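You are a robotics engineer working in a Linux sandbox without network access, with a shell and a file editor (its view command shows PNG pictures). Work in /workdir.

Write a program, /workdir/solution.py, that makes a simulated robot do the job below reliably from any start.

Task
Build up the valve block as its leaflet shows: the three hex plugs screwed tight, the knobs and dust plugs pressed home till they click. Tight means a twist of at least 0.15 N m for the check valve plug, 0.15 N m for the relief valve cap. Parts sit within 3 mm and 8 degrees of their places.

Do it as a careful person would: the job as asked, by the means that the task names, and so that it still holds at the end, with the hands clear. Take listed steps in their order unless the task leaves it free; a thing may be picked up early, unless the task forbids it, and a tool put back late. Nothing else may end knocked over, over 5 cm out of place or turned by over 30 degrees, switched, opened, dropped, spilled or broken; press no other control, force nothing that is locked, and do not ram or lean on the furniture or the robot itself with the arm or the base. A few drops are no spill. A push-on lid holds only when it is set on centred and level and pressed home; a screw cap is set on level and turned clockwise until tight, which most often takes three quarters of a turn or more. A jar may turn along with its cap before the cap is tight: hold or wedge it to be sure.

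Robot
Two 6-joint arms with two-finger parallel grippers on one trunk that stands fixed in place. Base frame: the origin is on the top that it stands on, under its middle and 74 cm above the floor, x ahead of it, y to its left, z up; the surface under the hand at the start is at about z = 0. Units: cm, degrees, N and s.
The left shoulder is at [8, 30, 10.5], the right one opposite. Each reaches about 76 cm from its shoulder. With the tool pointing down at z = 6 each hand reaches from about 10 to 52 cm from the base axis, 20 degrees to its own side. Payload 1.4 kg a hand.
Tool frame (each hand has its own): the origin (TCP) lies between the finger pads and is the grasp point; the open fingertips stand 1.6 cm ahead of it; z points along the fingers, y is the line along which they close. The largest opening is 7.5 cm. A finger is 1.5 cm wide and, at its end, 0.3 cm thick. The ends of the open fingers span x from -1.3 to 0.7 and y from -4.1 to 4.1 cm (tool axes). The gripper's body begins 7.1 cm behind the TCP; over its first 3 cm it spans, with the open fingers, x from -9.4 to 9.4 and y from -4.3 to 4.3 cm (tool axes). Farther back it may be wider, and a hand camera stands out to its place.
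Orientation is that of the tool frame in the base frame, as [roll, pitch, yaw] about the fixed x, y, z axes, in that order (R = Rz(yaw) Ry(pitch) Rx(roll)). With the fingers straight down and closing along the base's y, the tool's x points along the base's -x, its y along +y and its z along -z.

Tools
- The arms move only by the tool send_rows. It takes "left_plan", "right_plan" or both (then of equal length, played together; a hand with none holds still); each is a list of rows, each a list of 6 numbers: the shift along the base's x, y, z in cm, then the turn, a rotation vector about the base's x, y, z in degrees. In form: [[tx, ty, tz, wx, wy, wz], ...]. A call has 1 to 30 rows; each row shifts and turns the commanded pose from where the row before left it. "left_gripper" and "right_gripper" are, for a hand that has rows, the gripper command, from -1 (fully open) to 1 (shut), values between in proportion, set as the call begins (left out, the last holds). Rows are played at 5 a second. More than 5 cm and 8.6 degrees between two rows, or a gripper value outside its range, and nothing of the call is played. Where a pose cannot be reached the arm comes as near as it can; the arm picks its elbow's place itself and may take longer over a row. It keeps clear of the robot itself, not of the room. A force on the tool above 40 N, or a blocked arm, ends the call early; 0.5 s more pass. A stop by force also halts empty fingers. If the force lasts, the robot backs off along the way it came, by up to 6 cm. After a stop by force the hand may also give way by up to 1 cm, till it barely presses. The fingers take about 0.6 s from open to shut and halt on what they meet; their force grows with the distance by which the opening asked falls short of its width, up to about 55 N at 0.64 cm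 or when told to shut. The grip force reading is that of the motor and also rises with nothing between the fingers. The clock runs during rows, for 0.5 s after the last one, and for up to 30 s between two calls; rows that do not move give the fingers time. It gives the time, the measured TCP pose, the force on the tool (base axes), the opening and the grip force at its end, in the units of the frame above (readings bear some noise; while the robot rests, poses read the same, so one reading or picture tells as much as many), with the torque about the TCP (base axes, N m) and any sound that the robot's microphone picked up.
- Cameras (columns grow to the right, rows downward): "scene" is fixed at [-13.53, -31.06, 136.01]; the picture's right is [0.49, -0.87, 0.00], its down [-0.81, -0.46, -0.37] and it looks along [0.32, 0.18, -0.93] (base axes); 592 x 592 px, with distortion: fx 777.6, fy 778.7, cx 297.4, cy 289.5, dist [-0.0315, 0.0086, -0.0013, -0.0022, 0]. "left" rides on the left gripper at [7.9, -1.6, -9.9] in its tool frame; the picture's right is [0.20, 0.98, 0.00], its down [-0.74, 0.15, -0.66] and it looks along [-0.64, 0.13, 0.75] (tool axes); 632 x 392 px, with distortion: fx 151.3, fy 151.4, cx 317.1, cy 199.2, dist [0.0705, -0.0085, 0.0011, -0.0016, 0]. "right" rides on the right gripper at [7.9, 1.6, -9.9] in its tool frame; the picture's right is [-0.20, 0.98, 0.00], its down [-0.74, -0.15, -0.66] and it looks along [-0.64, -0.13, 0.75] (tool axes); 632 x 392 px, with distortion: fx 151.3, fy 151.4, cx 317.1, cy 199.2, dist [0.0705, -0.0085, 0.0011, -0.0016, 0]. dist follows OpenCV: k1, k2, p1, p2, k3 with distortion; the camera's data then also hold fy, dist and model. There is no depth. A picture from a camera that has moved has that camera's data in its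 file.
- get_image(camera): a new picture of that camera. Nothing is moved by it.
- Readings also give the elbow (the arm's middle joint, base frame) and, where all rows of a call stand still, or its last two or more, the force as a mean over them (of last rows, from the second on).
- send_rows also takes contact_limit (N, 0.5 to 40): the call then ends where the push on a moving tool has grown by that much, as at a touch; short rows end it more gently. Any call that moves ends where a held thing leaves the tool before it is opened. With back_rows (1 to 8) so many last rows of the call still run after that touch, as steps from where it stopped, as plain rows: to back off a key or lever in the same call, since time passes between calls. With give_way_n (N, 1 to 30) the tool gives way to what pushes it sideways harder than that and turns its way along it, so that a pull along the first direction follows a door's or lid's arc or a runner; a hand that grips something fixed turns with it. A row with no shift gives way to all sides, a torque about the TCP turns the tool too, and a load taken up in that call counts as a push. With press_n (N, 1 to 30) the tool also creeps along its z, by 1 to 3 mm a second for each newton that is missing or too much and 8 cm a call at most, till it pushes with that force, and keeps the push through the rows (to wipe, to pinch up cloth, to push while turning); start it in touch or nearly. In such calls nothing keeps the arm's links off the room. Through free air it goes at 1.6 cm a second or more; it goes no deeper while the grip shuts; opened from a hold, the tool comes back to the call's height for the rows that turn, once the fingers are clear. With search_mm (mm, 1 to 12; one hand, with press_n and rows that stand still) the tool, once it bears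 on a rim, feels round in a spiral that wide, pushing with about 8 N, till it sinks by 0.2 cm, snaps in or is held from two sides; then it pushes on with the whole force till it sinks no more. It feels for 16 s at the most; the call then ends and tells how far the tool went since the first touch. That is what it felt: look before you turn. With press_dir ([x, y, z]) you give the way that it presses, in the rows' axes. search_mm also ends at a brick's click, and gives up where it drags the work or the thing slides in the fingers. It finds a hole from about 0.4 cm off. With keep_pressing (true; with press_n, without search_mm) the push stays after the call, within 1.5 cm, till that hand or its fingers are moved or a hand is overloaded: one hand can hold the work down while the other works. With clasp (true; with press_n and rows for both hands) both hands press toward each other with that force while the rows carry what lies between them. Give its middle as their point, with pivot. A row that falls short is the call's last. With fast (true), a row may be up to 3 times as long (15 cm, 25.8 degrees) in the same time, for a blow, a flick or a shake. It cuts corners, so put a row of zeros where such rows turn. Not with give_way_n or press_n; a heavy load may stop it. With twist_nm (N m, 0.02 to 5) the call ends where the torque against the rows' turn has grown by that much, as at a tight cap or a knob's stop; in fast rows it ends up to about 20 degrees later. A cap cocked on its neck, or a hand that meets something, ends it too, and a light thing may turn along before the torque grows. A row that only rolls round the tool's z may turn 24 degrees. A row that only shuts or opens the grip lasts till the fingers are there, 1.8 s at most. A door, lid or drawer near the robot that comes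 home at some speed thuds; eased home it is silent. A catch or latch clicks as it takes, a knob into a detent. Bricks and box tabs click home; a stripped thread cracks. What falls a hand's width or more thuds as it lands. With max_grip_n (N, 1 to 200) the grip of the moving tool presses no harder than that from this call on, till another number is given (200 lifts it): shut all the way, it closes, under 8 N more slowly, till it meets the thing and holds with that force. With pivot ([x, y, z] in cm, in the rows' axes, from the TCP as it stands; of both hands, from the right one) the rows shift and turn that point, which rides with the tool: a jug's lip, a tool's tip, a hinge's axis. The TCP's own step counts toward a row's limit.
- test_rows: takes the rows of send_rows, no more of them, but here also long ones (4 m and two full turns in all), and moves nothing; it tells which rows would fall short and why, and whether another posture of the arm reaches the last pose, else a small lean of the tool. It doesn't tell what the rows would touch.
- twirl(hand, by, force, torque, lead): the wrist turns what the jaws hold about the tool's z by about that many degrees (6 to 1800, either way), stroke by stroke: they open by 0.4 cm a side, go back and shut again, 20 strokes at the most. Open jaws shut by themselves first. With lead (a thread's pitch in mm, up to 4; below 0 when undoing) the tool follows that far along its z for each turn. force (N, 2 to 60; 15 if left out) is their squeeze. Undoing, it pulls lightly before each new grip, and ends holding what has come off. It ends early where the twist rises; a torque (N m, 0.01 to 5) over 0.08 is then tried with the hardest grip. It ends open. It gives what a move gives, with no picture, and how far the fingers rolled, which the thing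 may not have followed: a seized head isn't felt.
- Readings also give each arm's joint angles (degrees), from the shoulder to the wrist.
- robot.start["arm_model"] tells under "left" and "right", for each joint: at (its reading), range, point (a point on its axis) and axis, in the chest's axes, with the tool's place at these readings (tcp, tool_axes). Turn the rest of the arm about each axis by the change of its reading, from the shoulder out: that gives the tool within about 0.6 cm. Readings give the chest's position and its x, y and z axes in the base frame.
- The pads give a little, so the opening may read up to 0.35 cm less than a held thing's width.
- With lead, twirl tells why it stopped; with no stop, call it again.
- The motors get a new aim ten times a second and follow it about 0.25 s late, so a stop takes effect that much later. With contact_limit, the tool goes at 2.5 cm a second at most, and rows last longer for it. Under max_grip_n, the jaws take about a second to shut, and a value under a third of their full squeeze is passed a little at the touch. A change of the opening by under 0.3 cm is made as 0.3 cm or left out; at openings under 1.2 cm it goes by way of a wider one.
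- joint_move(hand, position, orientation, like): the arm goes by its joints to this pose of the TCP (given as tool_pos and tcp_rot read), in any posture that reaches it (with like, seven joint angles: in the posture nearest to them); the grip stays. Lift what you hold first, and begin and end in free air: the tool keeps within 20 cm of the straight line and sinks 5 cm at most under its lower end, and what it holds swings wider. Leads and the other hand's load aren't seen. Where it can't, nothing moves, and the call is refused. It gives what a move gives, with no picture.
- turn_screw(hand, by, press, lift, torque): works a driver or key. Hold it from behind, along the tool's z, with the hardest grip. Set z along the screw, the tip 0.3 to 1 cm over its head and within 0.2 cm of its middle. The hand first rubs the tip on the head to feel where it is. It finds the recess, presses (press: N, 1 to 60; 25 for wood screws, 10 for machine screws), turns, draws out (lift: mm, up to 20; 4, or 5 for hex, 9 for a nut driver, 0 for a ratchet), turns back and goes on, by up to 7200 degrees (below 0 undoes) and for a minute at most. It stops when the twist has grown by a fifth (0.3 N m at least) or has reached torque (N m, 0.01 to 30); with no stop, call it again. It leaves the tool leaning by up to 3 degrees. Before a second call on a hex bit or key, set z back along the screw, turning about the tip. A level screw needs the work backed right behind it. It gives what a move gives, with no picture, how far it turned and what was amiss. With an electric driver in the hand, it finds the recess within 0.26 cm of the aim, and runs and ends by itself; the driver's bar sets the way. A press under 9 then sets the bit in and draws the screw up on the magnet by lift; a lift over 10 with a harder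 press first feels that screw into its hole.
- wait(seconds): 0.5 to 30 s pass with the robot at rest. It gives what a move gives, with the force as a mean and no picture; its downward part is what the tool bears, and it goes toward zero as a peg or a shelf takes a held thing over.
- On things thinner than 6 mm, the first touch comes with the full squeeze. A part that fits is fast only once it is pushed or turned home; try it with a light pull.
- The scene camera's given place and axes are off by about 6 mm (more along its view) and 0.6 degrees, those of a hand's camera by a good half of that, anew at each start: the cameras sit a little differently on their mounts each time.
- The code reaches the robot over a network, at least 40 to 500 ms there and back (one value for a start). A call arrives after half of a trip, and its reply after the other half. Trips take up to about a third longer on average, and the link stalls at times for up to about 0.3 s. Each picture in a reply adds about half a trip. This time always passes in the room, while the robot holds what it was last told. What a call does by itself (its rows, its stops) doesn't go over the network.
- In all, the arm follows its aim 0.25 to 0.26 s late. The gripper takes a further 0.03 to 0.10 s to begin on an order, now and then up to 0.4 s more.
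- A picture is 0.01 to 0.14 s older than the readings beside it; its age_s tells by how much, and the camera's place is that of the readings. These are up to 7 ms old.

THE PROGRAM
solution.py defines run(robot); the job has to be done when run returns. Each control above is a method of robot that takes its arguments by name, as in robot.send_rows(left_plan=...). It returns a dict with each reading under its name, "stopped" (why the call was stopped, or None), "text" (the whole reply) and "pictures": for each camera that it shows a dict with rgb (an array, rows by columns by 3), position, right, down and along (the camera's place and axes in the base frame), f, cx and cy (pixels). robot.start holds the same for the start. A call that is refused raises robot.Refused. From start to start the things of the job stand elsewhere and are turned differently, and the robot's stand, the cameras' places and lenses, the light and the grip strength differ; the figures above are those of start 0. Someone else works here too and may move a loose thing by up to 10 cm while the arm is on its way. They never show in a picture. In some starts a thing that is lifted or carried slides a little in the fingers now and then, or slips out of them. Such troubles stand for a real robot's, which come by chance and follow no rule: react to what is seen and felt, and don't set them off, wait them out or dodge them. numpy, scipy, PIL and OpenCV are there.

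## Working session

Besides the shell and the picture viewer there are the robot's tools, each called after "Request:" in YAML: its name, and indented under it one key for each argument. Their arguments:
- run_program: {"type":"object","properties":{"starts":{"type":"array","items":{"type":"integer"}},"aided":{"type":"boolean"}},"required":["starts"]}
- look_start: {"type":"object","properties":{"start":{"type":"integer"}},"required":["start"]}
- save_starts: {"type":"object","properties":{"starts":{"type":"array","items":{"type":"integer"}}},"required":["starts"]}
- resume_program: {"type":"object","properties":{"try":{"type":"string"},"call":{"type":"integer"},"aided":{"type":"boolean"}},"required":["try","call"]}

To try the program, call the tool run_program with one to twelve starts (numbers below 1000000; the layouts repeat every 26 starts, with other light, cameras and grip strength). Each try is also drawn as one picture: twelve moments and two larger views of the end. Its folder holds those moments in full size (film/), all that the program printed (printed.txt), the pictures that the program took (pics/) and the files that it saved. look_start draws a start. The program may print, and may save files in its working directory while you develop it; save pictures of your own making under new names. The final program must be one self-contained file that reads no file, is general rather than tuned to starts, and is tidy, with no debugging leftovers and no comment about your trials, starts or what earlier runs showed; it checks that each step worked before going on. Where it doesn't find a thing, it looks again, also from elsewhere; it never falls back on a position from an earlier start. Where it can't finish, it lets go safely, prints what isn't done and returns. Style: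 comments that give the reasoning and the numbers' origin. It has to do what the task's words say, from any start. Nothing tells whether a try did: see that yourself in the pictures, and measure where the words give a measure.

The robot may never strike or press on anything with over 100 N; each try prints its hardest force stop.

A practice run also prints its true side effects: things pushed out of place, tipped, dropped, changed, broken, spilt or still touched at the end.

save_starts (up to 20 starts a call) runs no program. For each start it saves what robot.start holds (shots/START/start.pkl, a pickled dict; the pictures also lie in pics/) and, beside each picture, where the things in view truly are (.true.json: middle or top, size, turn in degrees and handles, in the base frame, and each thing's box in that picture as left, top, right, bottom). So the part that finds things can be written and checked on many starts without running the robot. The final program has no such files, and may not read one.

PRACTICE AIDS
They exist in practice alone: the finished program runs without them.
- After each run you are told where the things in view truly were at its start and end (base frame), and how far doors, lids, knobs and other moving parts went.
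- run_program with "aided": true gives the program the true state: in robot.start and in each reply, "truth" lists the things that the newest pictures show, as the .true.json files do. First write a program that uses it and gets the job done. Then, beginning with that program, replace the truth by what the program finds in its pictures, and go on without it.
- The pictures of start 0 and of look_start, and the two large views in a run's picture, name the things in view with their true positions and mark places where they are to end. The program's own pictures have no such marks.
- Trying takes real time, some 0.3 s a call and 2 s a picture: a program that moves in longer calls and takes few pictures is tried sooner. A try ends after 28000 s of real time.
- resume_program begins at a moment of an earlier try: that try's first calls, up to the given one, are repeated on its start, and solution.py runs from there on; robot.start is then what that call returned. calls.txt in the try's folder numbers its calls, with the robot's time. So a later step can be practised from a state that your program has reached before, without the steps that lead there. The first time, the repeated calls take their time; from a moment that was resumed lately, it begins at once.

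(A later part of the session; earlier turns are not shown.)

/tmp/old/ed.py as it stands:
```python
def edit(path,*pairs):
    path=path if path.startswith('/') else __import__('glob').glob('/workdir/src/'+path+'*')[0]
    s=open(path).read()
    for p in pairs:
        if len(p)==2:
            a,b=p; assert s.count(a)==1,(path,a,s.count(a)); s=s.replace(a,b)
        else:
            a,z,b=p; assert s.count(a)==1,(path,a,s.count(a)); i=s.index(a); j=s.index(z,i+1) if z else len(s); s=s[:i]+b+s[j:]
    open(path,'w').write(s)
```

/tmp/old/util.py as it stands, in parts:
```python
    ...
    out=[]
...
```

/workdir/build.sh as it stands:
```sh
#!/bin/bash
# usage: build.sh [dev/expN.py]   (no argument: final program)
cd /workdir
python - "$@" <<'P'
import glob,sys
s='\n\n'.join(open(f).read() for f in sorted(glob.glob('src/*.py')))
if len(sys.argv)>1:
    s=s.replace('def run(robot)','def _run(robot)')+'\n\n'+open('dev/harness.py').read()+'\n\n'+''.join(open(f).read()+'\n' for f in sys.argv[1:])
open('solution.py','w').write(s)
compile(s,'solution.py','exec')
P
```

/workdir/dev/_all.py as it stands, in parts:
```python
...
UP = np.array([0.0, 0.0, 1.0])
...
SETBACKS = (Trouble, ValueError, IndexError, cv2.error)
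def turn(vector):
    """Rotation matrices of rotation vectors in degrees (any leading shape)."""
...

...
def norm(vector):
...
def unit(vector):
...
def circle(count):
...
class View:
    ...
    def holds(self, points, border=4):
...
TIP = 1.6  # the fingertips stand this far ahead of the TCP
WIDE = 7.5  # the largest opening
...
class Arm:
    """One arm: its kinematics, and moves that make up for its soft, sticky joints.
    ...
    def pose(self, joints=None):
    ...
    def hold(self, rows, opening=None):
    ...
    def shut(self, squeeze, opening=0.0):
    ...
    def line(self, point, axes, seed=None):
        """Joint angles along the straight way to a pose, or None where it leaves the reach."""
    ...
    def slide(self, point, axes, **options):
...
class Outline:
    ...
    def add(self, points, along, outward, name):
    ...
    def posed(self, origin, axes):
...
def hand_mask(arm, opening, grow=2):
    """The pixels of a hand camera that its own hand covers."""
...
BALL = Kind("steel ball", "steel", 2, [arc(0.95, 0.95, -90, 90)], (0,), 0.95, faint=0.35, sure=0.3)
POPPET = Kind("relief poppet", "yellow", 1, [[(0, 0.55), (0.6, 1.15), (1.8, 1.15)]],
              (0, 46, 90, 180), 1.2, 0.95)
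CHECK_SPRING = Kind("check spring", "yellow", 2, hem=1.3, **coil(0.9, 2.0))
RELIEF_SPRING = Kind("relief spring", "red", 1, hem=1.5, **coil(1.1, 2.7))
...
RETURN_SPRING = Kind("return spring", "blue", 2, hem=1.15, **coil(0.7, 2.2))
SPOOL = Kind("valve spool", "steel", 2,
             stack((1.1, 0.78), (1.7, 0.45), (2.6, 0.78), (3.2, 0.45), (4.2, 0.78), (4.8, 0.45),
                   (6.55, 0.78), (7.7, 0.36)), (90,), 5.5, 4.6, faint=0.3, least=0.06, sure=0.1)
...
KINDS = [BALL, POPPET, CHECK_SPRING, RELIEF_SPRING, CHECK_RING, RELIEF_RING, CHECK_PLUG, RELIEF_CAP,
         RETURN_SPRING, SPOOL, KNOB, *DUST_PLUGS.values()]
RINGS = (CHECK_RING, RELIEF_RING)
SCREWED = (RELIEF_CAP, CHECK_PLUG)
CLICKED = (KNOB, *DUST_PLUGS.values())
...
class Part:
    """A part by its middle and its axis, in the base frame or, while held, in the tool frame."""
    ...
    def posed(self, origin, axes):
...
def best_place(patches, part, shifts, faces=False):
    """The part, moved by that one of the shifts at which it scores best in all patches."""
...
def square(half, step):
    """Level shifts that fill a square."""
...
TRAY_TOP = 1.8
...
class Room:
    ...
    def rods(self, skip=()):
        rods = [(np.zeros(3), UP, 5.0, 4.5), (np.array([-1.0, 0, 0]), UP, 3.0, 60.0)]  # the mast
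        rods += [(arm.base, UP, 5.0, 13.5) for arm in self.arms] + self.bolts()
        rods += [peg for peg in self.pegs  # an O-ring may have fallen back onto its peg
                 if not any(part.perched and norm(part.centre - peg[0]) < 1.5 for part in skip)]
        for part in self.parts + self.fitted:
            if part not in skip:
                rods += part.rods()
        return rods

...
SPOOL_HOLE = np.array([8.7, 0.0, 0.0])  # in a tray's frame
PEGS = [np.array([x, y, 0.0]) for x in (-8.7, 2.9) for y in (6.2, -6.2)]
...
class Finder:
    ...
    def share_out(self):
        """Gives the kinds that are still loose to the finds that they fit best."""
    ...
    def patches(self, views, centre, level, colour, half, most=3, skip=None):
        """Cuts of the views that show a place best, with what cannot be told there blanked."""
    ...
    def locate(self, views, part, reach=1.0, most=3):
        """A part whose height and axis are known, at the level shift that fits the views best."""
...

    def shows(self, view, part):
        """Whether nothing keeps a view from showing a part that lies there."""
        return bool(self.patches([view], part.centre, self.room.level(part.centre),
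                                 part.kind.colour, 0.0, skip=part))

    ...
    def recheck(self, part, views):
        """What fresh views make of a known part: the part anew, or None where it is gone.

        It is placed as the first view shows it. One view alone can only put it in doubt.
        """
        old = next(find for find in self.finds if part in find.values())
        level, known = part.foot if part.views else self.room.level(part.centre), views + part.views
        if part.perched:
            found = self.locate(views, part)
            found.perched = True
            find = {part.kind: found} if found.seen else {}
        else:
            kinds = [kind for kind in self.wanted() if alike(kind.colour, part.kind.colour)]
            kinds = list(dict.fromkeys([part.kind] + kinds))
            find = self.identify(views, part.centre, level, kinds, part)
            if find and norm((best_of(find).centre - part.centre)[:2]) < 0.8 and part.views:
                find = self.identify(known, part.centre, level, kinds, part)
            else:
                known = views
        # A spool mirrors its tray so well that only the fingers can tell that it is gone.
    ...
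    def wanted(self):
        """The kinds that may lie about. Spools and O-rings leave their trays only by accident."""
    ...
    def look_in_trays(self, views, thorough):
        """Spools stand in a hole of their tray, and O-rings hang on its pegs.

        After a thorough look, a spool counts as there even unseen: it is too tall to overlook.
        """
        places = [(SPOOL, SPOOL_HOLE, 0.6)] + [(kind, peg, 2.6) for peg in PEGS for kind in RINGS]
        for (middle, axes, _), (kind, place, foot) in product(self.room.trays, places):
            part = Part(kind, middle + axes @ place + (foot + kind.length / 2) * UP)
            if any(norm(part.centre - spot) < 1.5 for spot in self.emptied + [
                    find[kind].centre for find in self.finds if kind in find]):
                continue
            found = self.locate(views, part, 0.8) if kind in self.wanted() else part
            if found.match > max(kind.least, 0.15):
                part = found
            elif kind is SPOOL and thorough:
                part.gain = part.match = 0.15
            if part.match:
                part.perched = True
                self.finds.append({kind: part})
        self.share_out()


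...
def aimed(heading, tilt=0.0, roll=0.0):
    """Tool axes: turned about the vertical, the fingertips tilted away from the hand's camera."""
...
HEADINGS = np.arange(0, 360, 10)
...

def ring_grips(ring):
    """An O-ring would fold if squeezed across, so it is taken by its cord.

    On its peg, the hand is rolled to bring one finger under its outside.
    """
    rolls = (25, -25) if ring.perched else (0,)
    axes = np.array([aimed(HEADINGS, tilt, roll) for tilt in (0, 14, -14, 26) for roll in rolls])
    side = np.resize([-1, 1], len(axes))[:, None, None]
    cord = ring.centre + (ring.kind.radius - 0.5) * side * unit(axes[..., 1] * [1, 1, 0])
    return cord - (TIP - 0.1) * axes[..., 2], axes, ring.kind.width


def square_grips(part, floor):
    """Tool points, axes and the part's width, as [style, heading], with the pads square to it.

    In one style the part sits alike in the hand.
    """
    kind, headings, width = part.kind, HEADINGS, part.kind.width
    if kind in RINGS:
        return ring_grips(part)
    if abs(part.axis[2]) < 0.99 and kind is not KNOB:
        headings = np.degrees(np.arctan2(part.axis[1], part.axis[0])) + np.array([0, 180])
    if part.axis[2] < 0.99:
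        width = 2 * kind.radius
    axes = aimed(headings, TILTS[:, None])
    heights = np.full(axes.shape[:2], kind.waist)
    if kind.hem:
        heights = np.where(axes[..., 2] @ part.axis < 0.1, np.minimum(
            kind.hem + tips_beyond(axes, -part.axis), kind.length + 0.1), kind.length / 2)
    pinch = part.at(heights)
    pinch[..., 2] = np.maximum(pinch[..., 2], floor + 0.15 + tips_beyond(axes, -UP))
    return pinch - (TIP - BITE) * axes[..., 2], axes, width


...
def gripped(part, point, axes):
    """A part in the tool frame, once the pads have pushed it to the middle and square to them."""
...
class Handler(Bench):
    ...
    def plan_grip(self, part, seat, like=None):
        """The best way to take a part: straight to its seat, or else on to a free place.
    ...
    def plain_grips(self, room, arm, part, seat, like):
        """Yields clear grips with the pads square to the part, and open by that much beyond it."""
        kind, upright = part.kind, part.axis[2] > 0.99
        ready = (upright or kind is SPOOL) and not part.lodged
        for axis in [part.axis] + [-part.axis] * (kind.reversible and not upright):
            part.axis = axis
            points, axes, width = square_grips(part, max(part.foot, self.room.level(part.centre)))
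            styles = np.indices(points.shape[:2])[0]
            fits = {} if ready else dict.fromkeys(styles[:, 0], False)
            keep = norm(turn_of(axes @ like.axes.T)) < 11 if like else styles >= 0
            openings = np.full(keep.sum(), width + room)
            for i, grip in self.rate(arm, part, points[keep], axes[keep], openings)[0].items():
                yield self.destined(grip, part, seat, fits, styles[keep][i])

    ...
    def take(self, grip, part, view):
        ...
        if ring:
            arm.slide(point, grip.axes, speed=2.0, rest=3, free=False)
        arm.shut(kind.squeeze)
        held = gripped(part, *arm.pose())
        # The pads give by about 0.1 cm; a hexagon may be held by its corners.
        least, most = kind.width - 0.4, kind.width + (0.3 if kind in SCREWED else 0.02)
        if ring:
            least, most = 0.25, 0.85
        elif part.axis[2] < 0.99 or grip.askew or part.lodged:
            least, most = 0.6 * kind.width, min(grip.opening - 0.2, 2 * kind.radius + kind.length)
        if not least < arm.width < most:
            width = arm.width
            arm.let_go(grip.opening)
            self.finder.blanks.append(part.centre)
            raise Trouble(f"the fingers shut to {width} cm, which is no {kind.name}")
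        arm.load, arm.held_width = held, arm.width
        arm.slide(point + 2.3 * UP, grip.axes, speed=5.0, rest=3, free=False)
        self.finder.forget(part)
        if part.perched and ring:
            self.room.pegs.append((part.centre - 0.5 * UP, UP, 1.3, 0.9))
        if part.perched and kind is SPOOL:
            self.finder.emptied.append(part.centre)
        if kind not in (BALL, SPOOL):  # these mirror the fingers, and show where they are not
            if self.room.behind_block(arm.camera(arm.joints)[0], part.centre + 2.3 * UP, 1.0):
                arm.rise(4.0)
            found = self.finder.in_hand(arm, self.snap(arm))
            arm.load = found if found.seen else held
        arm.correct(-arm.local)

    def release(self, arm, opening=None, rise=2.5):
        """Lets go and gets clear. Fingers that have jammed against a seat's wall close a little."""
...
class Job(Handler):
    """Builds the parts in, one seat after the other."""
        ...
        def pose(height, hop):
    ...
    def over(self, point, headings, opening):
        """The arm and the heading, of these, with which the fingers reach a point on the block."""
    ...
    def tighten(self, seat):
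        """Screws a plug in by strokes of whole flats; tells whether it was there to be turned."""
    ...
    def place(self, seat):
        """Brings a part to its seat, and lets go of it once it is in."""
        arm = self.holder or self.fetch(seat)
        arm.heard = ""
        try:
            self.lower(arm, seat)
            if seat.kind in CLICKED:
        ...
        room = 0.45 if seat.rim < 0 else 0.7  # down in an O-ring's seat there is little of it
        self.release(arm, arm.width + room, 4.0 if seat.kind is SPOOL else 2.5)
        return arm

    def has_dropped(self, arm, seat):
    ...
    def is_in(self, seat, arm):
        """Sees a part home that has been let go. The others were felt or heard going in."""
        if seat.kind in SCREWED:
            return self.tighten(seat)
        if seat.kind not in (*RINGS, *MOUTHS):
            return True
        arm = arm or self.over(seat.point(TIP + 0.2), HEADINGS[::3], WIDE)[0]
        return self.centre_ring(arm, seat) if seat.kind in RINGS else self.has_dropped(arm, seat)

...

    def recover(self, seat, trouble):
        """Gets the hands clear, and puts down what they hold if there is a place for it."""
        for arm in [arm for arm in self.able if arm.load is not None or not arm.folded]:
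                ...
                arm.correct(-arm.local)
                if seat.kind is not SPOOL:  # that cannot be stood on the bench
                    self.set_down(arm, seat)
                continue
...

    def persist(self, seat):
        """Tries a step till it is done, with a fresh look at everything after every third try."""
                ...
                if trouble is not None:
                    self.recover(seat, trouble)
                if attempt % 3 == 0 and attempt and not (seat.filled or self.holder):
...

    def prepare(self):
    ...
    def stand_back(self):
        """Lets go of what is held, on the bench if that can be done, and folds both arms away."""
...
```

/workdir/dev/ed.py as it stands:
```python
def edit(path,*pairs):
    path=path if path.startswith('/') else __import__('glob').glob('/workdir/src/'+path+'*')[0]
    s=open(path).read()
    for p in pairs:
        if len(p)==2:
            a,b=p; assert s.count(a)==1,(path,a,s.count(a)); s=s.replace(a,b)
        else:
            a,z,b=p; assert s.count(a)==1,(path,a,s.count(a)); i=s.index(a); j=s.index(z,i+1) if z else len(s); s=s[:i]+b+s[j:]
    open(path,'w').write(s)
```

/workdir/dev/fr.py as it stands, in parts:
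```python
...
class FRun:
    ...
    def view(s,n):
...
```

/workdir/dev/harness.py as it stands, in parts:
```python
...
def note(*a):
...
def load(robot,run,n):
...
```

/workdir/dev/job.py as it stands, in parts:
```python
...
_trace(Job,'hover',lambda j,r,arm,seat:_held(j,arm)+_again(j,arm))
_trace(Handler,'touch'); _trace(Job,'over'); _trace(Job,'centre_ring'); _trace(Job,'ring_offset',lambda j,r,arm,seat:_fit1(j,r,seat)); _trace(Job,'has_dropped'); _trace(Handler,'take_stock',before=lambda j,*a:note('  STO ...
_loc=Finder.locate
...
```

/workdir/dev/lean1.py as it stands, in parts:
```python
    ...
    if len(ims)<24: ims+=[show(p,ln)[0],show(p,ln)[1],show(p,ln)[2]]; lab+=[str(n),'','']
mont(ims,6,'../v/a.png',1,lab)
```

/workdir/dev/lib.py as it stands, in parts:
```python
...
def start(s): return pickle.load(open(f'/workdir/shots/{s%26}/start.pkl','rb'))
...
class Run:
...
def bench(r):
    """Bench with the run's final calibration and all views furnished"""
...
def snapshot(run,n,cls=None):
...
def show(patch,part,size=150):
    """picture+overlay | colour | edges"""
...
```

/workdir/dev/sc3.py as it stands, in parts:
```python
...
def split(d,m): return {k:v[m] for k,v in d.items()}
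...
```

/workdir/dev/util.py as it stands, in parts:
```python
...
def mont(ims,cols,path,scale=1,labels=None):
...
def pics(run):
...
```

View /workdir/v/a.png

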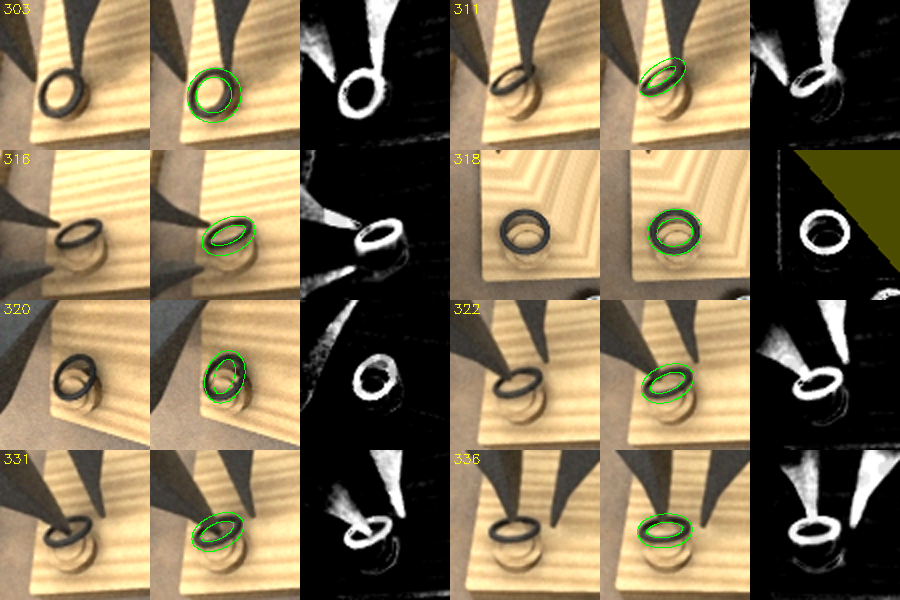

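```bash
cd /workdir/dev && export OMP_NUM_THREADS=1 && grep -n "arctan2" ../src/*.py | cut -c1-170; sed -n 1,60p ../src/10_base.py
```

```text
../src/20_arm.py:148:        swing = np.degrees(np.arctan2(wrist[..., 1], wrist[..., 0]))
../src/20_arm.py:150:        heading = np.degrees(np.arctan2(change[..., 1, 0] - change[..., 0, 1],
../src/30_block.py:221:            heading = np.degrees(np.arctan2(blue[0] - red[0], red[1] - blue[1]))
../src/60_look.py:69:        outward = np.degrees(np.arctan2(*(points - arm.base).T[1::-1]))
../src/70_handle.py:42:        headings = np.degrees(np.arctan2(part.axis[1], part.axis[0])) + np.array([0, 180])
../src/80_job.py:145:            behind = np.degrees(np.arctan2(*arm.pose()[1][1::-1, 0]))
../src/80_job.py:154:            heading = np.degrees(np.arctan2(way[1], way[0])) + np.array(
../src/80_job.py:181:            outward = np.degrees(np.arctan2(*(point - arm.base)[1::-1]))
"""Builds up the valve block in the order of its leaflet.

The holes leave about a millimetre of room, while the arms' readings are off by several. So each
arm is first calibrated against the block with its hand camera. Then the bench is surveyed, and
each part is looked at again, taken, stood upright if need be, lowered into its hole and checked
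there by sight, feel or sound. A step that fails is tried anew from a fresh look.

Units are cm, degrees and N. A pose is a position and a rotation matrix in the base frame.
"""
import copy
import re
from collections import namedtuple
from contextlib import suppress
from functools import cache, partial
from itertools import product

import cv2
import numpy as np
from scipy.ndimage import map_coordinates
from scipy.optimize import least_squares, linear_sum_assignment
from scipy.sparse.csgraph import dijkstra
from scipy.spatial.transform import Rotation

UP = np.array([0.0, 0.0, 1.0])
DOWN = np.diag([-1.0, 1.0, -1.0])  # fingers straight down, closing along the base's y


class Trouble(Exception):
    """A step did not work; the caller may look again and try anew."""


class Dropped(Trouble):
    """A held part has left the fingers."""


# A fit that is left without data, as by a blocked view, is a reason to look again as well.
SETBACKS = (Trouble, ValueError, IndexError, cv2.error)


def turn(vector):
    """Rotation matrices of rotation vectors in degrees (any leading shape)."""
    vector = np.asarray(vector, float)
    flat = Rotation.from_rotvec(vector.reshape(-1, 3), degrees=True).as_matrix()
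    return flat.reshape(vector.shape[:-1] + (3, 3))


def turn_of(matrix):
    """Rotation vectors in degrees of rotation matrices (any leading shape)."""
    flat = Rotation.from_matrix(matrix.reshape(-1, 3, 3)).as_rotvec(degrees=True)
    return flat.reshape(matrix.shape[:-2] + (3,))


def norm(vector):
    return np.linalg.norm(vector, axis=-1)


def unit(vector):
    return vector / (norm(vector)[..., None] + 1e-12)
```

```bash
cd /workdir/dev && export OMP_NUM_THREADS=1 && cat > e40.py <<'E'
from ed import edit
edit('10',('''def unit(vector):
    return vector / (norm(vector)[..., None] + 1e-12)
''','''def unit(vector):
    return vector / (norm(vector)[..., None] + 1e-12)


def bearing(vector):
    """The angle from the x axis at which a vector points, seen from above."""
    return np.degrees(np.arctan2(vector[..., 1], vector[..., 0]))
'''))
edit('20',('np.degrees(np.arctan2(wrist[..., 1], wrist[..., 0]))','bearing(wrist)'))
edit('60',('np.degrees(np.arctan2(*(points - arm.base).T[1::-1]))','bearing(points - arm.base)'))
edit('80',('np.degrees(np.arctan2(*arm.pose()[1][1::-1, 0]))','bearing(arm.pose()[1][:, 0])'),
 ('''np.degrees(np.arctan2(way[1], way[0])) + np.array(
                [side + swing for swing in (0, 15, -15, 30, -30) for side in (90, -90)])''',
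  '''bearing(way) + np.add.outer([0, 15, -15, 30, -30], [90, -90]).ravel()'''),
 ('np.degrees(np.arctan2(*(point - arm.base)[1::-1]))','bearing(point - arm.base)'),
 ('''        self.release(arm, arm.width + room, 4.0 if seat.kind is SPOOL else 2.5)
        return arm
''','''        self.release(arm, arm.width + room, 1.0 if seat.kind is SPOOL else 2.5)
        return arm

    def stands(self, arm, seat):
        """Feels for a spool's upper end. One that has missed its bore has toppled by now."""
        if arm is None:
            point = seat.point(2.6 + TIP)
            arm, axes = self.over(point, HEADINGS[::3], 3.5)
            arm.slide(point, axes, speed=5.0, rest=3)
        arm.shut(8)
        there = arm.width > 0.4  # its stem is 0.72 cm thick
        self.release(arm, 2.4, 3.0)
        return there
'''),
 ('''        """Sees a part home that has been let go. The others were felt or heard going in."""
        if seat.kind in SCREWED:
            return self.tighten(seat)
''','''        """Sees a part home that has been let go. The others were felt or heard going in."""
        if seat.kind in SCREWED:
            return self.tighten(seat)
        if seat.kind is SPOOL:
            return self.stands(arm, seat)
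'''),
 ('''    def recover(self, seat, trouble):
''','''    def recover(self, seat, trouble, attempt):
'''),
 ('''                if seat.kind is not SPOOL:  # that cannot be stood on the bench
''','''                # A spool cannot be stood on the bench, so it gets another try as it is held.
                if seat.kind is not SPOOL or attempt % 2 == 0:
'''),
 ('self.recover(seat, trouble)','self.recover(seat, trouble, attempt)'))
edit('70',('def ring_grips(ring):','def square_grips','''def ring_grips(ring):
    """An O-ring would fold if squeezed across, so it is taken by its cord.

    On its peg, the hand is rolled to bring one finger under its outside. One that leans on its
    peg is taken in the same way, where it is highest.
    """
    headings = HEADINGS if ring.axis[2] > 0.99 else bearing(ring.axis) + np.array([-20, 0, 20])
    tilts, sides = np.array(list(product((0, 14, -14, 26), (-1, 1)))).T[..., None]
    axes = aimed(headings + 90 * sides, tilts, -25 * sides * ring.perched)
    cord = (ring.kind.radius - 0.5) * sides[..., None] * unit(axes[..., 1] * [1, 1, 0])
    lean = turn(np.degrees(np.cross(UP, ring.axis)))
    return ring.centre + (cord - (TIP - 0.1) * axes[..., 2]) @ lean.T, lean @ axes, ring.kind.width


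'''),
 ('np.degrees(np.arctan2(part.axis[1], part.axis[0])) + np.array([0, 180])','bearing(part.axis) + np.array([0, 180])'),
 ('''        kind, upright = part.kind, part.axis[2] > 0.99
''','''        kind, upright = part.kind, part.axis[2] > 0.99 or part.kind in RINGS
'''),
 ('''        elif part.axis[2] < 0.99 or grip.askew''','''        elif part.axis[2] < 0.99 or grip.askew'''),
 ('''        if part.perched and ring:
            self.room.pegs.append((part.centre - 0.5 * UP, UP, 1.3, 0.9))
''','''        if part.perched and ring:
            self.room.pegs.append((self.finder.peg_at(part) + 2.4 * UP, UP, 1.3, 0.9))
'''))
edit('50',('norm(part.centre - peg[0]) < 1.5 for part in skip','norm(part.centre - peg[0]) < 2.6 for part in skip'))
edit('55',('''    def shows(self, view, part):
''','''    def peg_at(self, part):
        """The place of the peg that an O-ring touches, if it is that near to one."""
        pegs = [middle + axes @ peg for (middle, axes, _), peg in product(self.room.trays, PEGS)]
        peg = min(pegs, key=lambda peg: norm(part.centre - peg))
        return peg if part.kind in RINGS and norm((part.centre - peg)[:2]) < 2.5 else None

    def on_perch(self, views, part):
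        """A part as it shows in its hole, or at its peg.

        An O-ring that has slipped half off leans by 26 degrees, with its outer side on the tray.
        """
        kind, peg = part.kind, self.peg_at(part)
        if peg is None:
            found = self.locate(views, part)
        elif patches := self.patches(views, peg + 2.8 * UP, TRAY_TOP, kind.colour, 3.3, skip=part):
            found = best_place(patches, Part(kind, peg + 2.88 * UP), square(1.0, 0.07))
            leaning = max((best_place(patches, Part(kind, peg + 1.2 * way + 2.7 * UP, way + 2 * UP),
                                      square(0.7, 0.1)) for way in circle(16)),
                          key=lambda ring: ring.gain)
            if leaning.gain > 1.1 * found.gain:
                found = leaning
        else:
            found = Part(kind, part.centre, part.axis)
        found.perched = True
        return found

    def shows(self, view, part):
'''),
 ('''        if part.perched:
            found = self.locate(views, part)
            found.perched = True
            find = {part.kind: found} if found.seen else {}
''','''        if part.perched or self.peg_at(part) is not None:
            found = self.on_perch(views, part)
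            find = {part.kind: found} if found.seen else {}
'''),
 ('''        places = [(SPOOL, SPOOL_HOLE, 0.6)]''',None,'''        places = [(SPOOL, SPOOL_HOLE, 0.6)] + [(kind, peg, 2.6) for peg in PEGS for kind in RINGS]
        for (middle, axes, _), (kind, place, foot) in product(self.room.trays, places):
            part = Part(kind, middle + axes @ place + (foot + kind.length / 2) * UP)
            if any(norm(part.centre - spot) < 2.5 for spot in self.emptied + [
                    find[kind].centre for find in self.finds if kind in find]):
                continue
            found = self.on_perch(views, part) if kind in self.wanted() else part
            if found.match > max(kind.least, 0.15):
                part = found
            elif kind is SPOOL and thorough:
                part.gain, part.match, part.perched = 0.15, 0.15, True
            if part.match:
                self.finds.append({kind: part})
        self.share_out()
'''))
E
python e40.py && cat reg.py | head -40; cat stock.py | head -40
```

```text
"""plan every part of a run's first snapshot, in the leaflet's order; print the odd ones"""
from lib import *
import time
for run in sys.argv[1:]:
    d=f'/workdir/runs/{run}'
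    n=min(int(f.split('_')[-1][:-4]) for f in glob.glob(d+'/snap_*')); job,_=snapshot(run,n); out=[]; t0=time.time()
    for seat in job.seats:
        P=[p for p in job.room.parts if p.kind is seat.kind]
        if not P: out.append('MISSING '+seat.kind.name); continue
        p=min(P,key=lambda p:-p.centre[1]*seat.bore[1])
        try:
            g=job.plan_grip(p,seat); g2=job.plan_grip(p,seat,g)
            if g.risk>1.2 or g.askew or not g.direct: out.append(f'{p.kind.name}{p.centre[:2].round()} t{tilt_of(p.axis):.0f} risk {g.risk:.1f}'+' askew'*g.askew+' indirect'*(not g.direct))
        except Trouble: out.append(f'NOWAY {p.kind.name} {p.centre.round(1)}')
        job.finder.forget(p); job.book(seat,True)
    print(run,round(time.time()-t0),'s:','; '.join(out),flush=True)
"""stock.py RUN starts: first stock anew vs truth"""
from lib import *
import json,time
for s in sys.argv[2:]:
    s=int(s); r=Run((int(sys.argv[1]),s)); N=int(re.search(r' p(\d+) .* block',open(r.dir+'/notes.txt').read()).group(1))
    T=things(r) ; r.vd={n:d for n,d in r.vd.items() if n<=N}; b=bench(r); V=[v for v in b.views if v.number>6]; find_furniture(b.room,V); F=Finder(b.room); t=time.time()
    F.look_in_trays(V,True); F.discover(V)
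    print(s,len(b.room.parts),len(F.finds),round(time.time()-t),'s missing',[k.name for k in KINDS if F.missing(k)],'weak',[(q.kind.name,q.centre.round(1).tolist(),round(float(q.match),2)) for q in b.room.parts if q.match<q.kind.sure or q.kind is BALL and min([9]+[norm(q.centre-u['centre']) for u in T if u['name']=='steel ball'])>1.2],
      'spare',[(best_of(f).kind.name,best_of(f).centre.round().tolist(),round(float(best_of(f).match),2)) for f in F.finds if not any(p in b.room.parts for p in f.values())],flush=True)
```

```bash
cd /workdir/dev && export OMP_NUM_THREADS=1 && cat > lean2.py <<'E'
from lib import *
import time
res={'ring':[], 'bare':[]}; ims=[];lab=[]
for d in sorted(glob.glob('/workdir/runs/038_start*'))[:int(sys.argv[1])]:
    run=os.path.basename(d); r=Run(run); b=bench(r)
    n=min(int(f.split('_')[-1][:-4]) for f in glob.glob(d+'/snap_*')); job,_=snapshot(run,n)
    F=job.finder; room=job.room; rings0=[p for p in room.parts if p.kind in RINGS]
    for v in b.views:
        D=r.vd[v.number]
        if v.number<7 or 'parts' not in D or D['load'] is not None: continue
        if v.number>30: v.eye,v.axes=D['eye'],D['axes']
        if D['parts']: room.parts=[Part(next(k for k in KINDS if k.name==a),c,x) for a,c,x,_ in D['parts']]
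        else: room.parts=[]
        for (m,A,_),pg,kind in product(room.trays,PEGS,RINGS):
            c=m+A@pg+2.88*UP
            if norm(c-v.eye)>30 or not v.holds(c,10): continue
            there=[p for p in (room.parts if D['parts'] else rings0) if p.kind is kind and norm(p.centre-c)<1.5]
            p=there[0] if there else Part(kind,c)
            f=F.on_perch([v],p)
            if not f.views: continue
            lean=f.axis[2]<.99
            res['ring' if there else 'bare'].append((lean,f.match))
            if (there and lean or not there and f.seen) and len(ims)<48:
                ims+=show(F.patches([v],c,TRAY_TOP,kind.colour,3.3,skip=p)[0],f,110)[:2]; lab+=[f"{run[-3:]} {v.number} {'R' if there else 'b'}",f"{kind.name[:3]} {f.match:.2f} {'L'*int(lean)}"]
        v.cache.clear()
for k,a in res.items():
    a=np.array(a); print(k,len(a),'lean',int(a[:,0].sum()),'lean&seen',int(((a[:,0]>0)&(a[:,1]>.28)).sum()),'level&seen',int(((a[:,0]==0)&(a[:,1]>.28)).sum()),'lean matches',np.sort(a[a[:,0]>0,1])[-8:])
if ims: mont(ims,12,'../v/a.png',1,lab)
E
time python lean2.py 5
```

```text
Traceback (most recent call last):
  File "/workdir/dev/lean2.py", line 24, in <module>
    ims+=show(F.patches([v],c,TRAY_TOP,kind.colour,3.3,skip=p)[0],f,110)[:2]; lab+=[f"{run[-3:]} {v.number} {'R' if there else 'b'}",f"{kind.name[:3]} {f.match:.2f} {'L'*int(lean)}"]
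              ~~~~~~~~~~~~~~~~~~~~~~~~~~~~~~~~~~~~~~~~~~~~~~~~^^^
IndexError: list index out of range

real	1m4.874s
user	1m1.741s
sys	0m2.118s
```

```bash
cd /workdir/dev && export OMP_NUM_THREADS=1 && sed -i 's/F.patches(\[v\],c,TRAY_TOP,kind.colour,3.3,skip=p)\[0\]/F.patches([v],c-.08*UP,TRAY_TOP,kind.colour,3.3,skip=p)[0]/' lean2.py && time python lean2.py 6
```

```text
ring 125 lean 0 lean&seen 0 level&seen 125 lean matches []
bare 2271 lean 1972 lean&seen 9 level&seen 3 lean matches [0.36 0.36 0.39 0.4  0.4  0.42 0.42 0.46]
real	2m13.705s
user	2m10.499s
sys	0m2.405s
```

View /workdir/v/a.png

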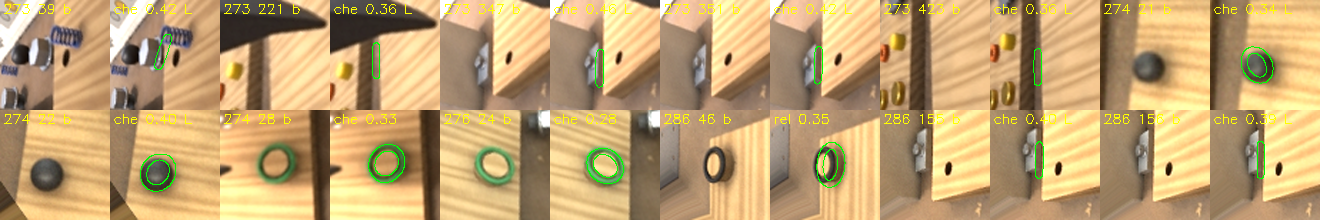

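```bash
cd /workdir/dev && export OMP_NUM_THREADS=1 && cat > e41.py <<'E'
from ed import edit
edit('55',('''            found = best_place(patches, Part(kind, peg + 2.88 * UP)''','''        else:
            found = Part(kind, part.centre''','''            found = best_place(patches, Part(kind, peg + 2.88 * UP), square(1.0, 0.07))
            least = 1.1 * found.gain
            for way in circle(16):
                ring = Part(kind, peg + 1.2 * way + 2.7 * UP, way + 2 * UP)
                if ring.axis @ patches[0].ray < -0.25:  # edge-on, any dark line would fit it
                    ring = best_place(patches, ring, square(0.7, 0.1))
                    if ring.gain > max(least, found.gain):
                        found = ring
'''))
E
python e41.py && cat > lean3.py <<'E'
from fr import *
r=FRun(39,319)
V=[r.view(n) for n,h in r.pics[:40] if h=='left'][3:9]
for v in V: v.hidden=hand_mask(v.arm,WIDE)
r.arms['left'].tint=np.array([.16,.2])
# planning of a leaning ring in a snapshot, all round
run='038_start27'; d=f'/workdir/runs/{run}'
n=min(int(f.split('_')[-1][:-4]) for f in glob.glob(d+'/snap_*')); job,_=snapshot(run,n)
for ring in [p for p in job.room.parts if p.kind in RINGS]:
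    seat=next(s for s in job.seats if s.kind is ring.kind); c0=ring.centre.copy()
    for w in circle(6):
        ring.centre=c0+1.1*w-.18*UP; ring.axis=unit(w+2*UP)
        try:
            g=job.plan_grip(ring,seat); tip=g.point+TIP*g.axes[:,2]-c0
            h=gripped(ring,g.point,g.axes)
            print(ring.kind.name,w,'tip',tip,'z',g.axes[:,2],'y',g.axes[:,1],g.direct,round(g.risk,1),'held',h.centre,h.axis)
        except Trouble as e: print(w,e)
    ring.centre=c0; ring.axis=UP; g=job.plan_grip(ring,seat); h=gripped(ring,g.point,g.axes); print('level',g.axes[:,2],h.centre,h.axis,g.direct)
E
python lean3.py; python reg.py 038_start27 038_start31 038_start276
```

```text
check valve o-ring [1. 0. 0.] tip [0.19 0.51 0.16] z [ 0.05  0.06 -1.  ] y [-0.91  0.41 -0.02] True 0.0 held [ 0.12 -1.03  1.95] [-0.25 -0.42 -0.87]
check valve o-ring [0.5  0.87 0.  ] tip [0.04 0.07 0.21] z [-0.01 -0.01 -1.  ] y [ 0.5   0.87 -0.01] True 0.0 held [0.   1.02 1.98] [ 0.    0.44 -0.9 ]
check valve o-ring [-0.5   0.87  0.  ] tip [-0.04  0.07  0.21] z [ 0.01 -0.01 -1.  ] y [-0.5   0.87 -0.01] True 0.1 held [0.   1.02 1.98] [ 0.    0.44 -0.9 ]
check valve o-ring [-1.  0.  0.] tip [-0.19 -0.51  0.16] z [-0.05 -0.06 -1.  ] y [-0.91  0.41  0.02] True 0.0 held [-0.12  1.03  1.95] [ 0.25  0.42 -0.87]
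check valve o-ring [-0.5  -0.87  0.  ] tip [-0.54  0.09  0.16] z [-0.08 -0.01 -1.  ] y [ 0.11  0.99 -0.02] True 0.0 held [-0.12 -1.03  1.95] [ 0.25 -0.42 -0.87]
check valve o-ring [ 0.5  -0.87  0.  ] tip [ 0.04 -0.07  0.21] z [-0.01  0.01 -1.  ] y [-0.5   0.87  0.01] True 0.0 held [ 0.   -1.02  1.98] [ 0.   -0.44 -0.9 ]
level [ 0.42 -0.07 -0.91] [ 0.   -1.02  1.98] [ 0.   -0.42 -0.91] True
check valve o-ring [1. 0. 0.] tip [0.19 0.51 0.16] z [ 0.05  0.06 -1.  ] y [-0.91  0.41 -0.02] True 0.0 held [ 0.12 -1.03  1.95] [-0.25 -0.42 -0.87]
check valve o-ring [0.5  0.87 0.  ] tip [ 0.54 -0.09  0.16] z [ 0.08  0.01 -1.  ] y [0.11 0.99 0.02] True 0.0 held [0.12 1.03 1.95] [-0.25  0.42 -0.87]
check valve o-ring [-0.5   0.87  0.  ] tip [-0.54 -0.09  0.16] z [-0.08  0.01 -1.  ] y [-0.11  0.99  0.02] True 0.1 held [-0.12  1.03  1.95] [ 0.25  0.42 -0.87]
check valve o-ring [-1.  0.  0.] tip [-0.19 -0.51  0.16] z [-0.05 -0.06 -1.  ] y [-0.91  0.41  0.02] True 0.0 held [-0.12  1.03  1.95] [ 0.25  0.42 -0.87]
check valve o-ring [-0.5  -0.87  0.  ] tip [-0.54  0.09  0.16] z [-0.08 -0.01 -1.  ] y [ 0.11  0.99 -0.02] True 0.0 held [-0.12 -1.03  1.95] [ 0.25 -0.42 -0.87]
check valve o-ring [ 0.5  -0.87  0.  ] tip [-0.34 -0.42  0.16] z [-0.03 -0.07 -1.  ] y [-0.81  0.59 -0.02] True 0.0 held [-0.12 -1.03  1.95] [ 0.25 -0.42 -0.87]
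level [ 0.14 -0.4  -0.91] [-0.   -1.02  1.98] [ 0.   -0.42 -0.91] True
relief valve o-ring [1. 0. 0.] tip [0.03 0.6  0.24] z [ 0.05  0.06 -1.  ] y [-0.91  0.41 -0.02] True 0.0 held [ 0.14 -1.21  2.03] [-0.25 -0.42 -0.87]
relief valve o-ring [0.5  0.87 0.  ] tip [ 0.53 -0.27  0.24] z [ 0.08  0.01 -1.  ] y [0.11 0.99 0.02] True 0.0 held [0.14 1.21 2.03] [-0.25  0.42 -0.87]
relief valve o-ring [-0.5   0.87  0.  ] tip [-0.53 -0.27  0.24] z [-0.08  0.01 -1.  ] y [-0.11  0.99  0.02] True 0.0 held [-0.14  1.21  2.03] [ 0.25  0.42 -0.87]
relief valve o-ring [-1.  0.  0.] tip [-0.03  0.6   0.24] z [-0.05  0.06 -1.  ] y [ 0.91  0.41 -0.02] True 0.0 held [-0.14 -1.21  2.03] [ 0.25 -0.42 -0.87]
relief valve o-ring [-0.5  -0.87  0.  ] tip [-0.53  0.27  0.24] z [-0.08 -0.01 -1.  ] y [ 0.11  0.99 -0.02] True 0.0 held [-0.14 -1.21  2.03] [ 0.25 -0.42 -0.87]
relief valve o-ring [ 0.5  -0.87  0.  ] tip [0.53 0.27 0.24] z [ 0.08 -0.01 -1.  ] y [-0.11  0.99 -0.02] True 0.0 held [ 0.14 -1.21  2.03] [-0.25 -0.42 -0.87]
level [ 0.07  0.42 -0.91] [0.   1.21 2.06] [ 0.    0.42 -0.91] True
038_start27 22 s: steel ball[22. 18.] t0 risk 1.5; relief spring[45. 41.] t90 risk 1.3 indirect; red dust plug[14. 31.] t0 risk 1.2 askew indirect
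038_start31 16 s: relief spring[43. 23.] t0 risk 1.5; check valve plug[14. 34.] t0 risk 0.1 askew indirect; MISSING spool knob
038_start276 15 s: relief spring[49. 27.] t0 risk 1.4; check spring[ 15. -29.] t0 risk 1.3; check valve plug[ 39. -39.] t55 risk 0.0 indirect
```

```bash
cd /workdir/dev && export OMP_NUM_THREADS=1 && ls ../shots | tr '\n' ' '; ls ../shots/4 ../shots/4/pics; python - <<'E'
import json,pickle
t=json.load(open('/workdir/shots/4/pics/000_scene.true.json')); print(type(t), str(t)[:400])
r=pickle.load(open('/workdir/runs/038_start31/log.pkl','rb')); print(list(r['start'].keys())); print(str(r['start']['truth'])[:400])
t=json.load(open('/workdir/shots/5/pics/000_scene.true.json')); print(str(t)[:400])
E
cat sum.py | head -30
```

```text
0 1 10 11 12 13 14 15 16 17 18 19 2 20 21 22 23 24 25 3 4 5 6 7 8 9 ../shots/4:
pics
start.pkl

../shots/4/pics:
000_left.json
000_left.png
000_left.true.json
000_right.json
000_right.png
000_right.true.json
000_scene.json
000_scene.png
000_scene.true.json
<class 'dict'> {'time_s': 0.0, 'things': [{'name': 'steel ball', 'centre': [17.2, -8.9, 1.0], 'size': [1.9, 1.9, 1.9], 'yaw': -122.0, 'tilt': 0, 'foot_top_z': [0.0, 1.9], 'box': [234, 312, 243, 321]}, {'name': 'check spring', 'centre': [15.7, -20.7, 1.0], 'size': [1.8, 1.7, 2.0], 'yaw': -62.0, 'tilt': 0, 'foot_top_z': [0.0, 2.0], 'box': [287, 326, 296, 336]}, {'name': 'check valve o-ring', 'centre': [22.3, 2.2, 
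['stopped', 'text', 'time', 'left_tool_pos', 'left_tcp_rot', 'left_wrist_force', 'left_torque', 'left_width', 'left_grasp_force', 'left_joint angles', 'left_elbow', 'right_tool_pos', 'right_tcp_rot', 'right_wrist_force', 'right_torque', 'right_width', 'right_grasp_force', 'right_joint angles', 'right_elbow', 'chest position', 'chest axes', 'truth', 'pictures', 'arm_model']
[{'name': 'steel ball', 'centre': [36.4, 8.6, 1.0], 'size': [1.9, 1.9, 1.9], 'yaw': 161.0, 'tilt': 0, 'foot_top_z': [0.0, 1.9]}, {'name': 'check valve o-ring', 'centre': [22.3, 32.2, 2.9], 'size': [3.3, 3.3, 0.6], 'yaw': -90.0, 'tilt': 0, 'foot_top_z': [2.6, 3.2]}, {'name': 'return spring', 'centre': [33.0, 6.7, 1.1], 'size': [1.4, 1.4, 2.2], 'yaw': -12.0, 'tilt': 0, 'foot_top_z': [0.0, 2.2]}, {'n
{'time_s': 0.0, 'things': [{'name': 'steel ball', 'centre': [36.4, 8.6, 1.0], 'size': [1.9, 1.9, 1.9], 'yaw': 161.0, 'tilt': 0, 'foot_top_z': [0.0, 1.9], 'box': [216, 227, 226, 238]}, {'name': 'check spring', 'centre': [16.4, 12.6, 1.0], 'size': [1.8, 1.7, 2.0], 'yaw': -54.0, 'tilt': 0, 'foot_top_z': [0.0, 2.0], 'box': [183, 332, 195, 346]}, {'name': 'check valve o-ring', 'centre': [22.3, 32.2, 2.
import sys,glob,re
n=int(sys.argv[1]); only=[int(x) for x in sys.argv[2:]]
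for d in sorted(glob.glob(f'/workdir/runs/{n:03d}_start*'),key=lambda d:int(d.split('start')[1])):
    s=int(d.split('start')[1])
    if only and s not in only: continue
    try: L=open(d+'/notes.txt').read().split('\n')
    except Exception: print(d,'no notes'); continue
    P=open(d+'/printed.txt').read().strip().split('\n')
    print(f'== {s} (L{s%26})',' | '.join(P[-3:])[-230:])
    seat='';hs=[];out=[]
    for l in L:
        m=re.match(r'\[(\d+) p(\d+) (\d+)s\]\s+(.*)',l)
        if not m: continue
        c,p,t,x=m.groups(); o=None
        if x.startswith('FIT'):
            seat=x[4:].split(']')[0].replace('valve ','').replace('check','ck').replace('relief','rel')+']'
        elif x.startswith('height'): hs.append(x.split()[1])
        elif x.startswith('lower'):
            if len(hs)>2: o='hops '+' '.join(hs)
            hs=[]
        elif x.startswith('!!'): o=x+(' hops '+' '.join(hs) if hs else ''); hs=[]
        elif x.startswith(('STOP','SEARCH','NOTE')): o=x[:90]
        elif x.startswith('set_down'): o='set_down'
        elif x.startswith('heard') and 'snap' not in x: o=x
        elif x.startswith('recheck'):
            m=re.search(r'truth-belief \[(.*?)\] tilt (\d+)',x); r=x.split('->')[1]
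            mt=re.search(r'\] t(\d+)',r)
            if r.strip().startswith('None'): o='recheck gone '+(m.group(0) if m else '')
            elif m and (max(abs(float(v)) for v in m.group(1).split())>0.55 or ('ball' not in x and min(abs(int(m.group(2))-int(mt.group(1))),abs(180-int(m.group(2))-int(mt.group(1))) if 'spring' in x or 'ring' in x else 999)>8)): o='recheck '+r[:130]
        elif x.startswith('hover'):
```

```bash
cd /workdir/dev && export OMP_NUM_THREADS=1 && cat > inject.py <<'E'
# ---- dev only: drops parts on purpose, to exercise the recovery
import json as _json
_INJ={}
def _layout(robot):
    T=robot.start['truth']
    def d(i):
        U=_json.load(open(f'/workdir/shots/{i}/pics/000_scene.true.json'))['things']
        return sum(min([50]+[norm(np.array(t['centre'])-u['centre']) for u in U if u['name']==t['name']]) for t in T)
    return min(range(26),key=d)
def _drop(arm,why):
    _INJ.clear(); note('NOTE inject',why,arm.load.kind.name,arm.load.posed(*arm.pose()).centre)
    load,arm.load=arm.load,None
    arm.hold(3,arm.width+1.0); arm.load=load; arm.hold(5,0.0)
_follow2=Arm.follow
def _fol2(self,path,*a,**k):
    if _INJ and self.load is not None:
        names=[f.name for f in _tb.extract_stack()[-8:]]; R=_INJ['rng']
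        if _INJ['type']=='A' and 'take' in names:
            _follow2(self,path,*a,**k); p,A=self.pose(); w=R.uniform(0,7)
            q=self.line(p+R.uniform(.4,1.3)*np.array([np.cos(w),np.sin(w),0]),A)
            if q is not None: _follow2(self,q,speed=4.0)
            _drop(self,'lift')
        if _INJ['type']=='B' and 'travel' in names and np.abs(self.joints-np.asarray(path)[-1]).max()>10:
            P=np.vstack([self.joints,path]); W=np.vstack([np.linspace(*l,20,endpoint=False) for l in zip(P,P[1:])])
            n=int(R.uniform(.1,.95)*len(W)); _follow2(self,[*P[1:1+n//20],W[n]],*a,**k); _drop(self,'travel')
        if _INJ['type']=='C' and 'hover' in names and 'travel' not in names: _drop(self,'hover')
    return _follow2(self,path,*a,**k)
Arm.follow=_fol2
def MODE(robot):
    L=_layout(robot); kinds,quiet,seed=GROUPS(L); R=np.random.default_rng(seed+L); note('NOTE layout',L)
    job=Job(robot); job.prepare(); dead=[]
    for seat in job.seats:
        if seat.kind not in kinds or any(np.allclose(seat.bore,b) for b in dead): continue
        _INJ.clear()
        if seat.kind not in quiet:
            p=[.6,.4,0] if seat.kind in RINGS else [0,.8,.2] if seat.kind is SPOOL else [.2,.65,.15]
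            _INJ.update(type=R.choice(list('ABC'),p=p),rng=R)
        t=_STATE['time']
        try: job.persist(seat); print('ok',seat.kind.name,round(_STATE['time']-t))
        except SETBACKS as e:
            print('FAILED',seat.kind.name,e,round(_STATE['time']-t)); note('!! FAILED',e); dead.append(seat.bore); _INJ.clear(); job.stand_back(); seat.done=True
        if _STATE['time']>LIMIT: break
    _INJ.clear(); job.stand_back()
E
cat > g40.py <<'E'
LIMIT=2300
def GROUPS(L):
    if L in (2,4,5,8): return (RETURN_SPRING,SPOOL,*CLICKED),(RETURN_SPRING,),40
    if L in (7,17,1): return (POPPET,BALL,RELIEF_SPRING,CHECK_SPRING,*RINGS),(),40
    return (*RINGS,*SCREWED),(),40
E
sed -i "s/_trace(Job,'centre_ring');/_trace(Job,'centre_ring'); _trace(Job,'stands');/" job.py
cd .. && ./build.sh dev/job.py dev/inject.py dev/g40.py
```

```text
(no output)
```

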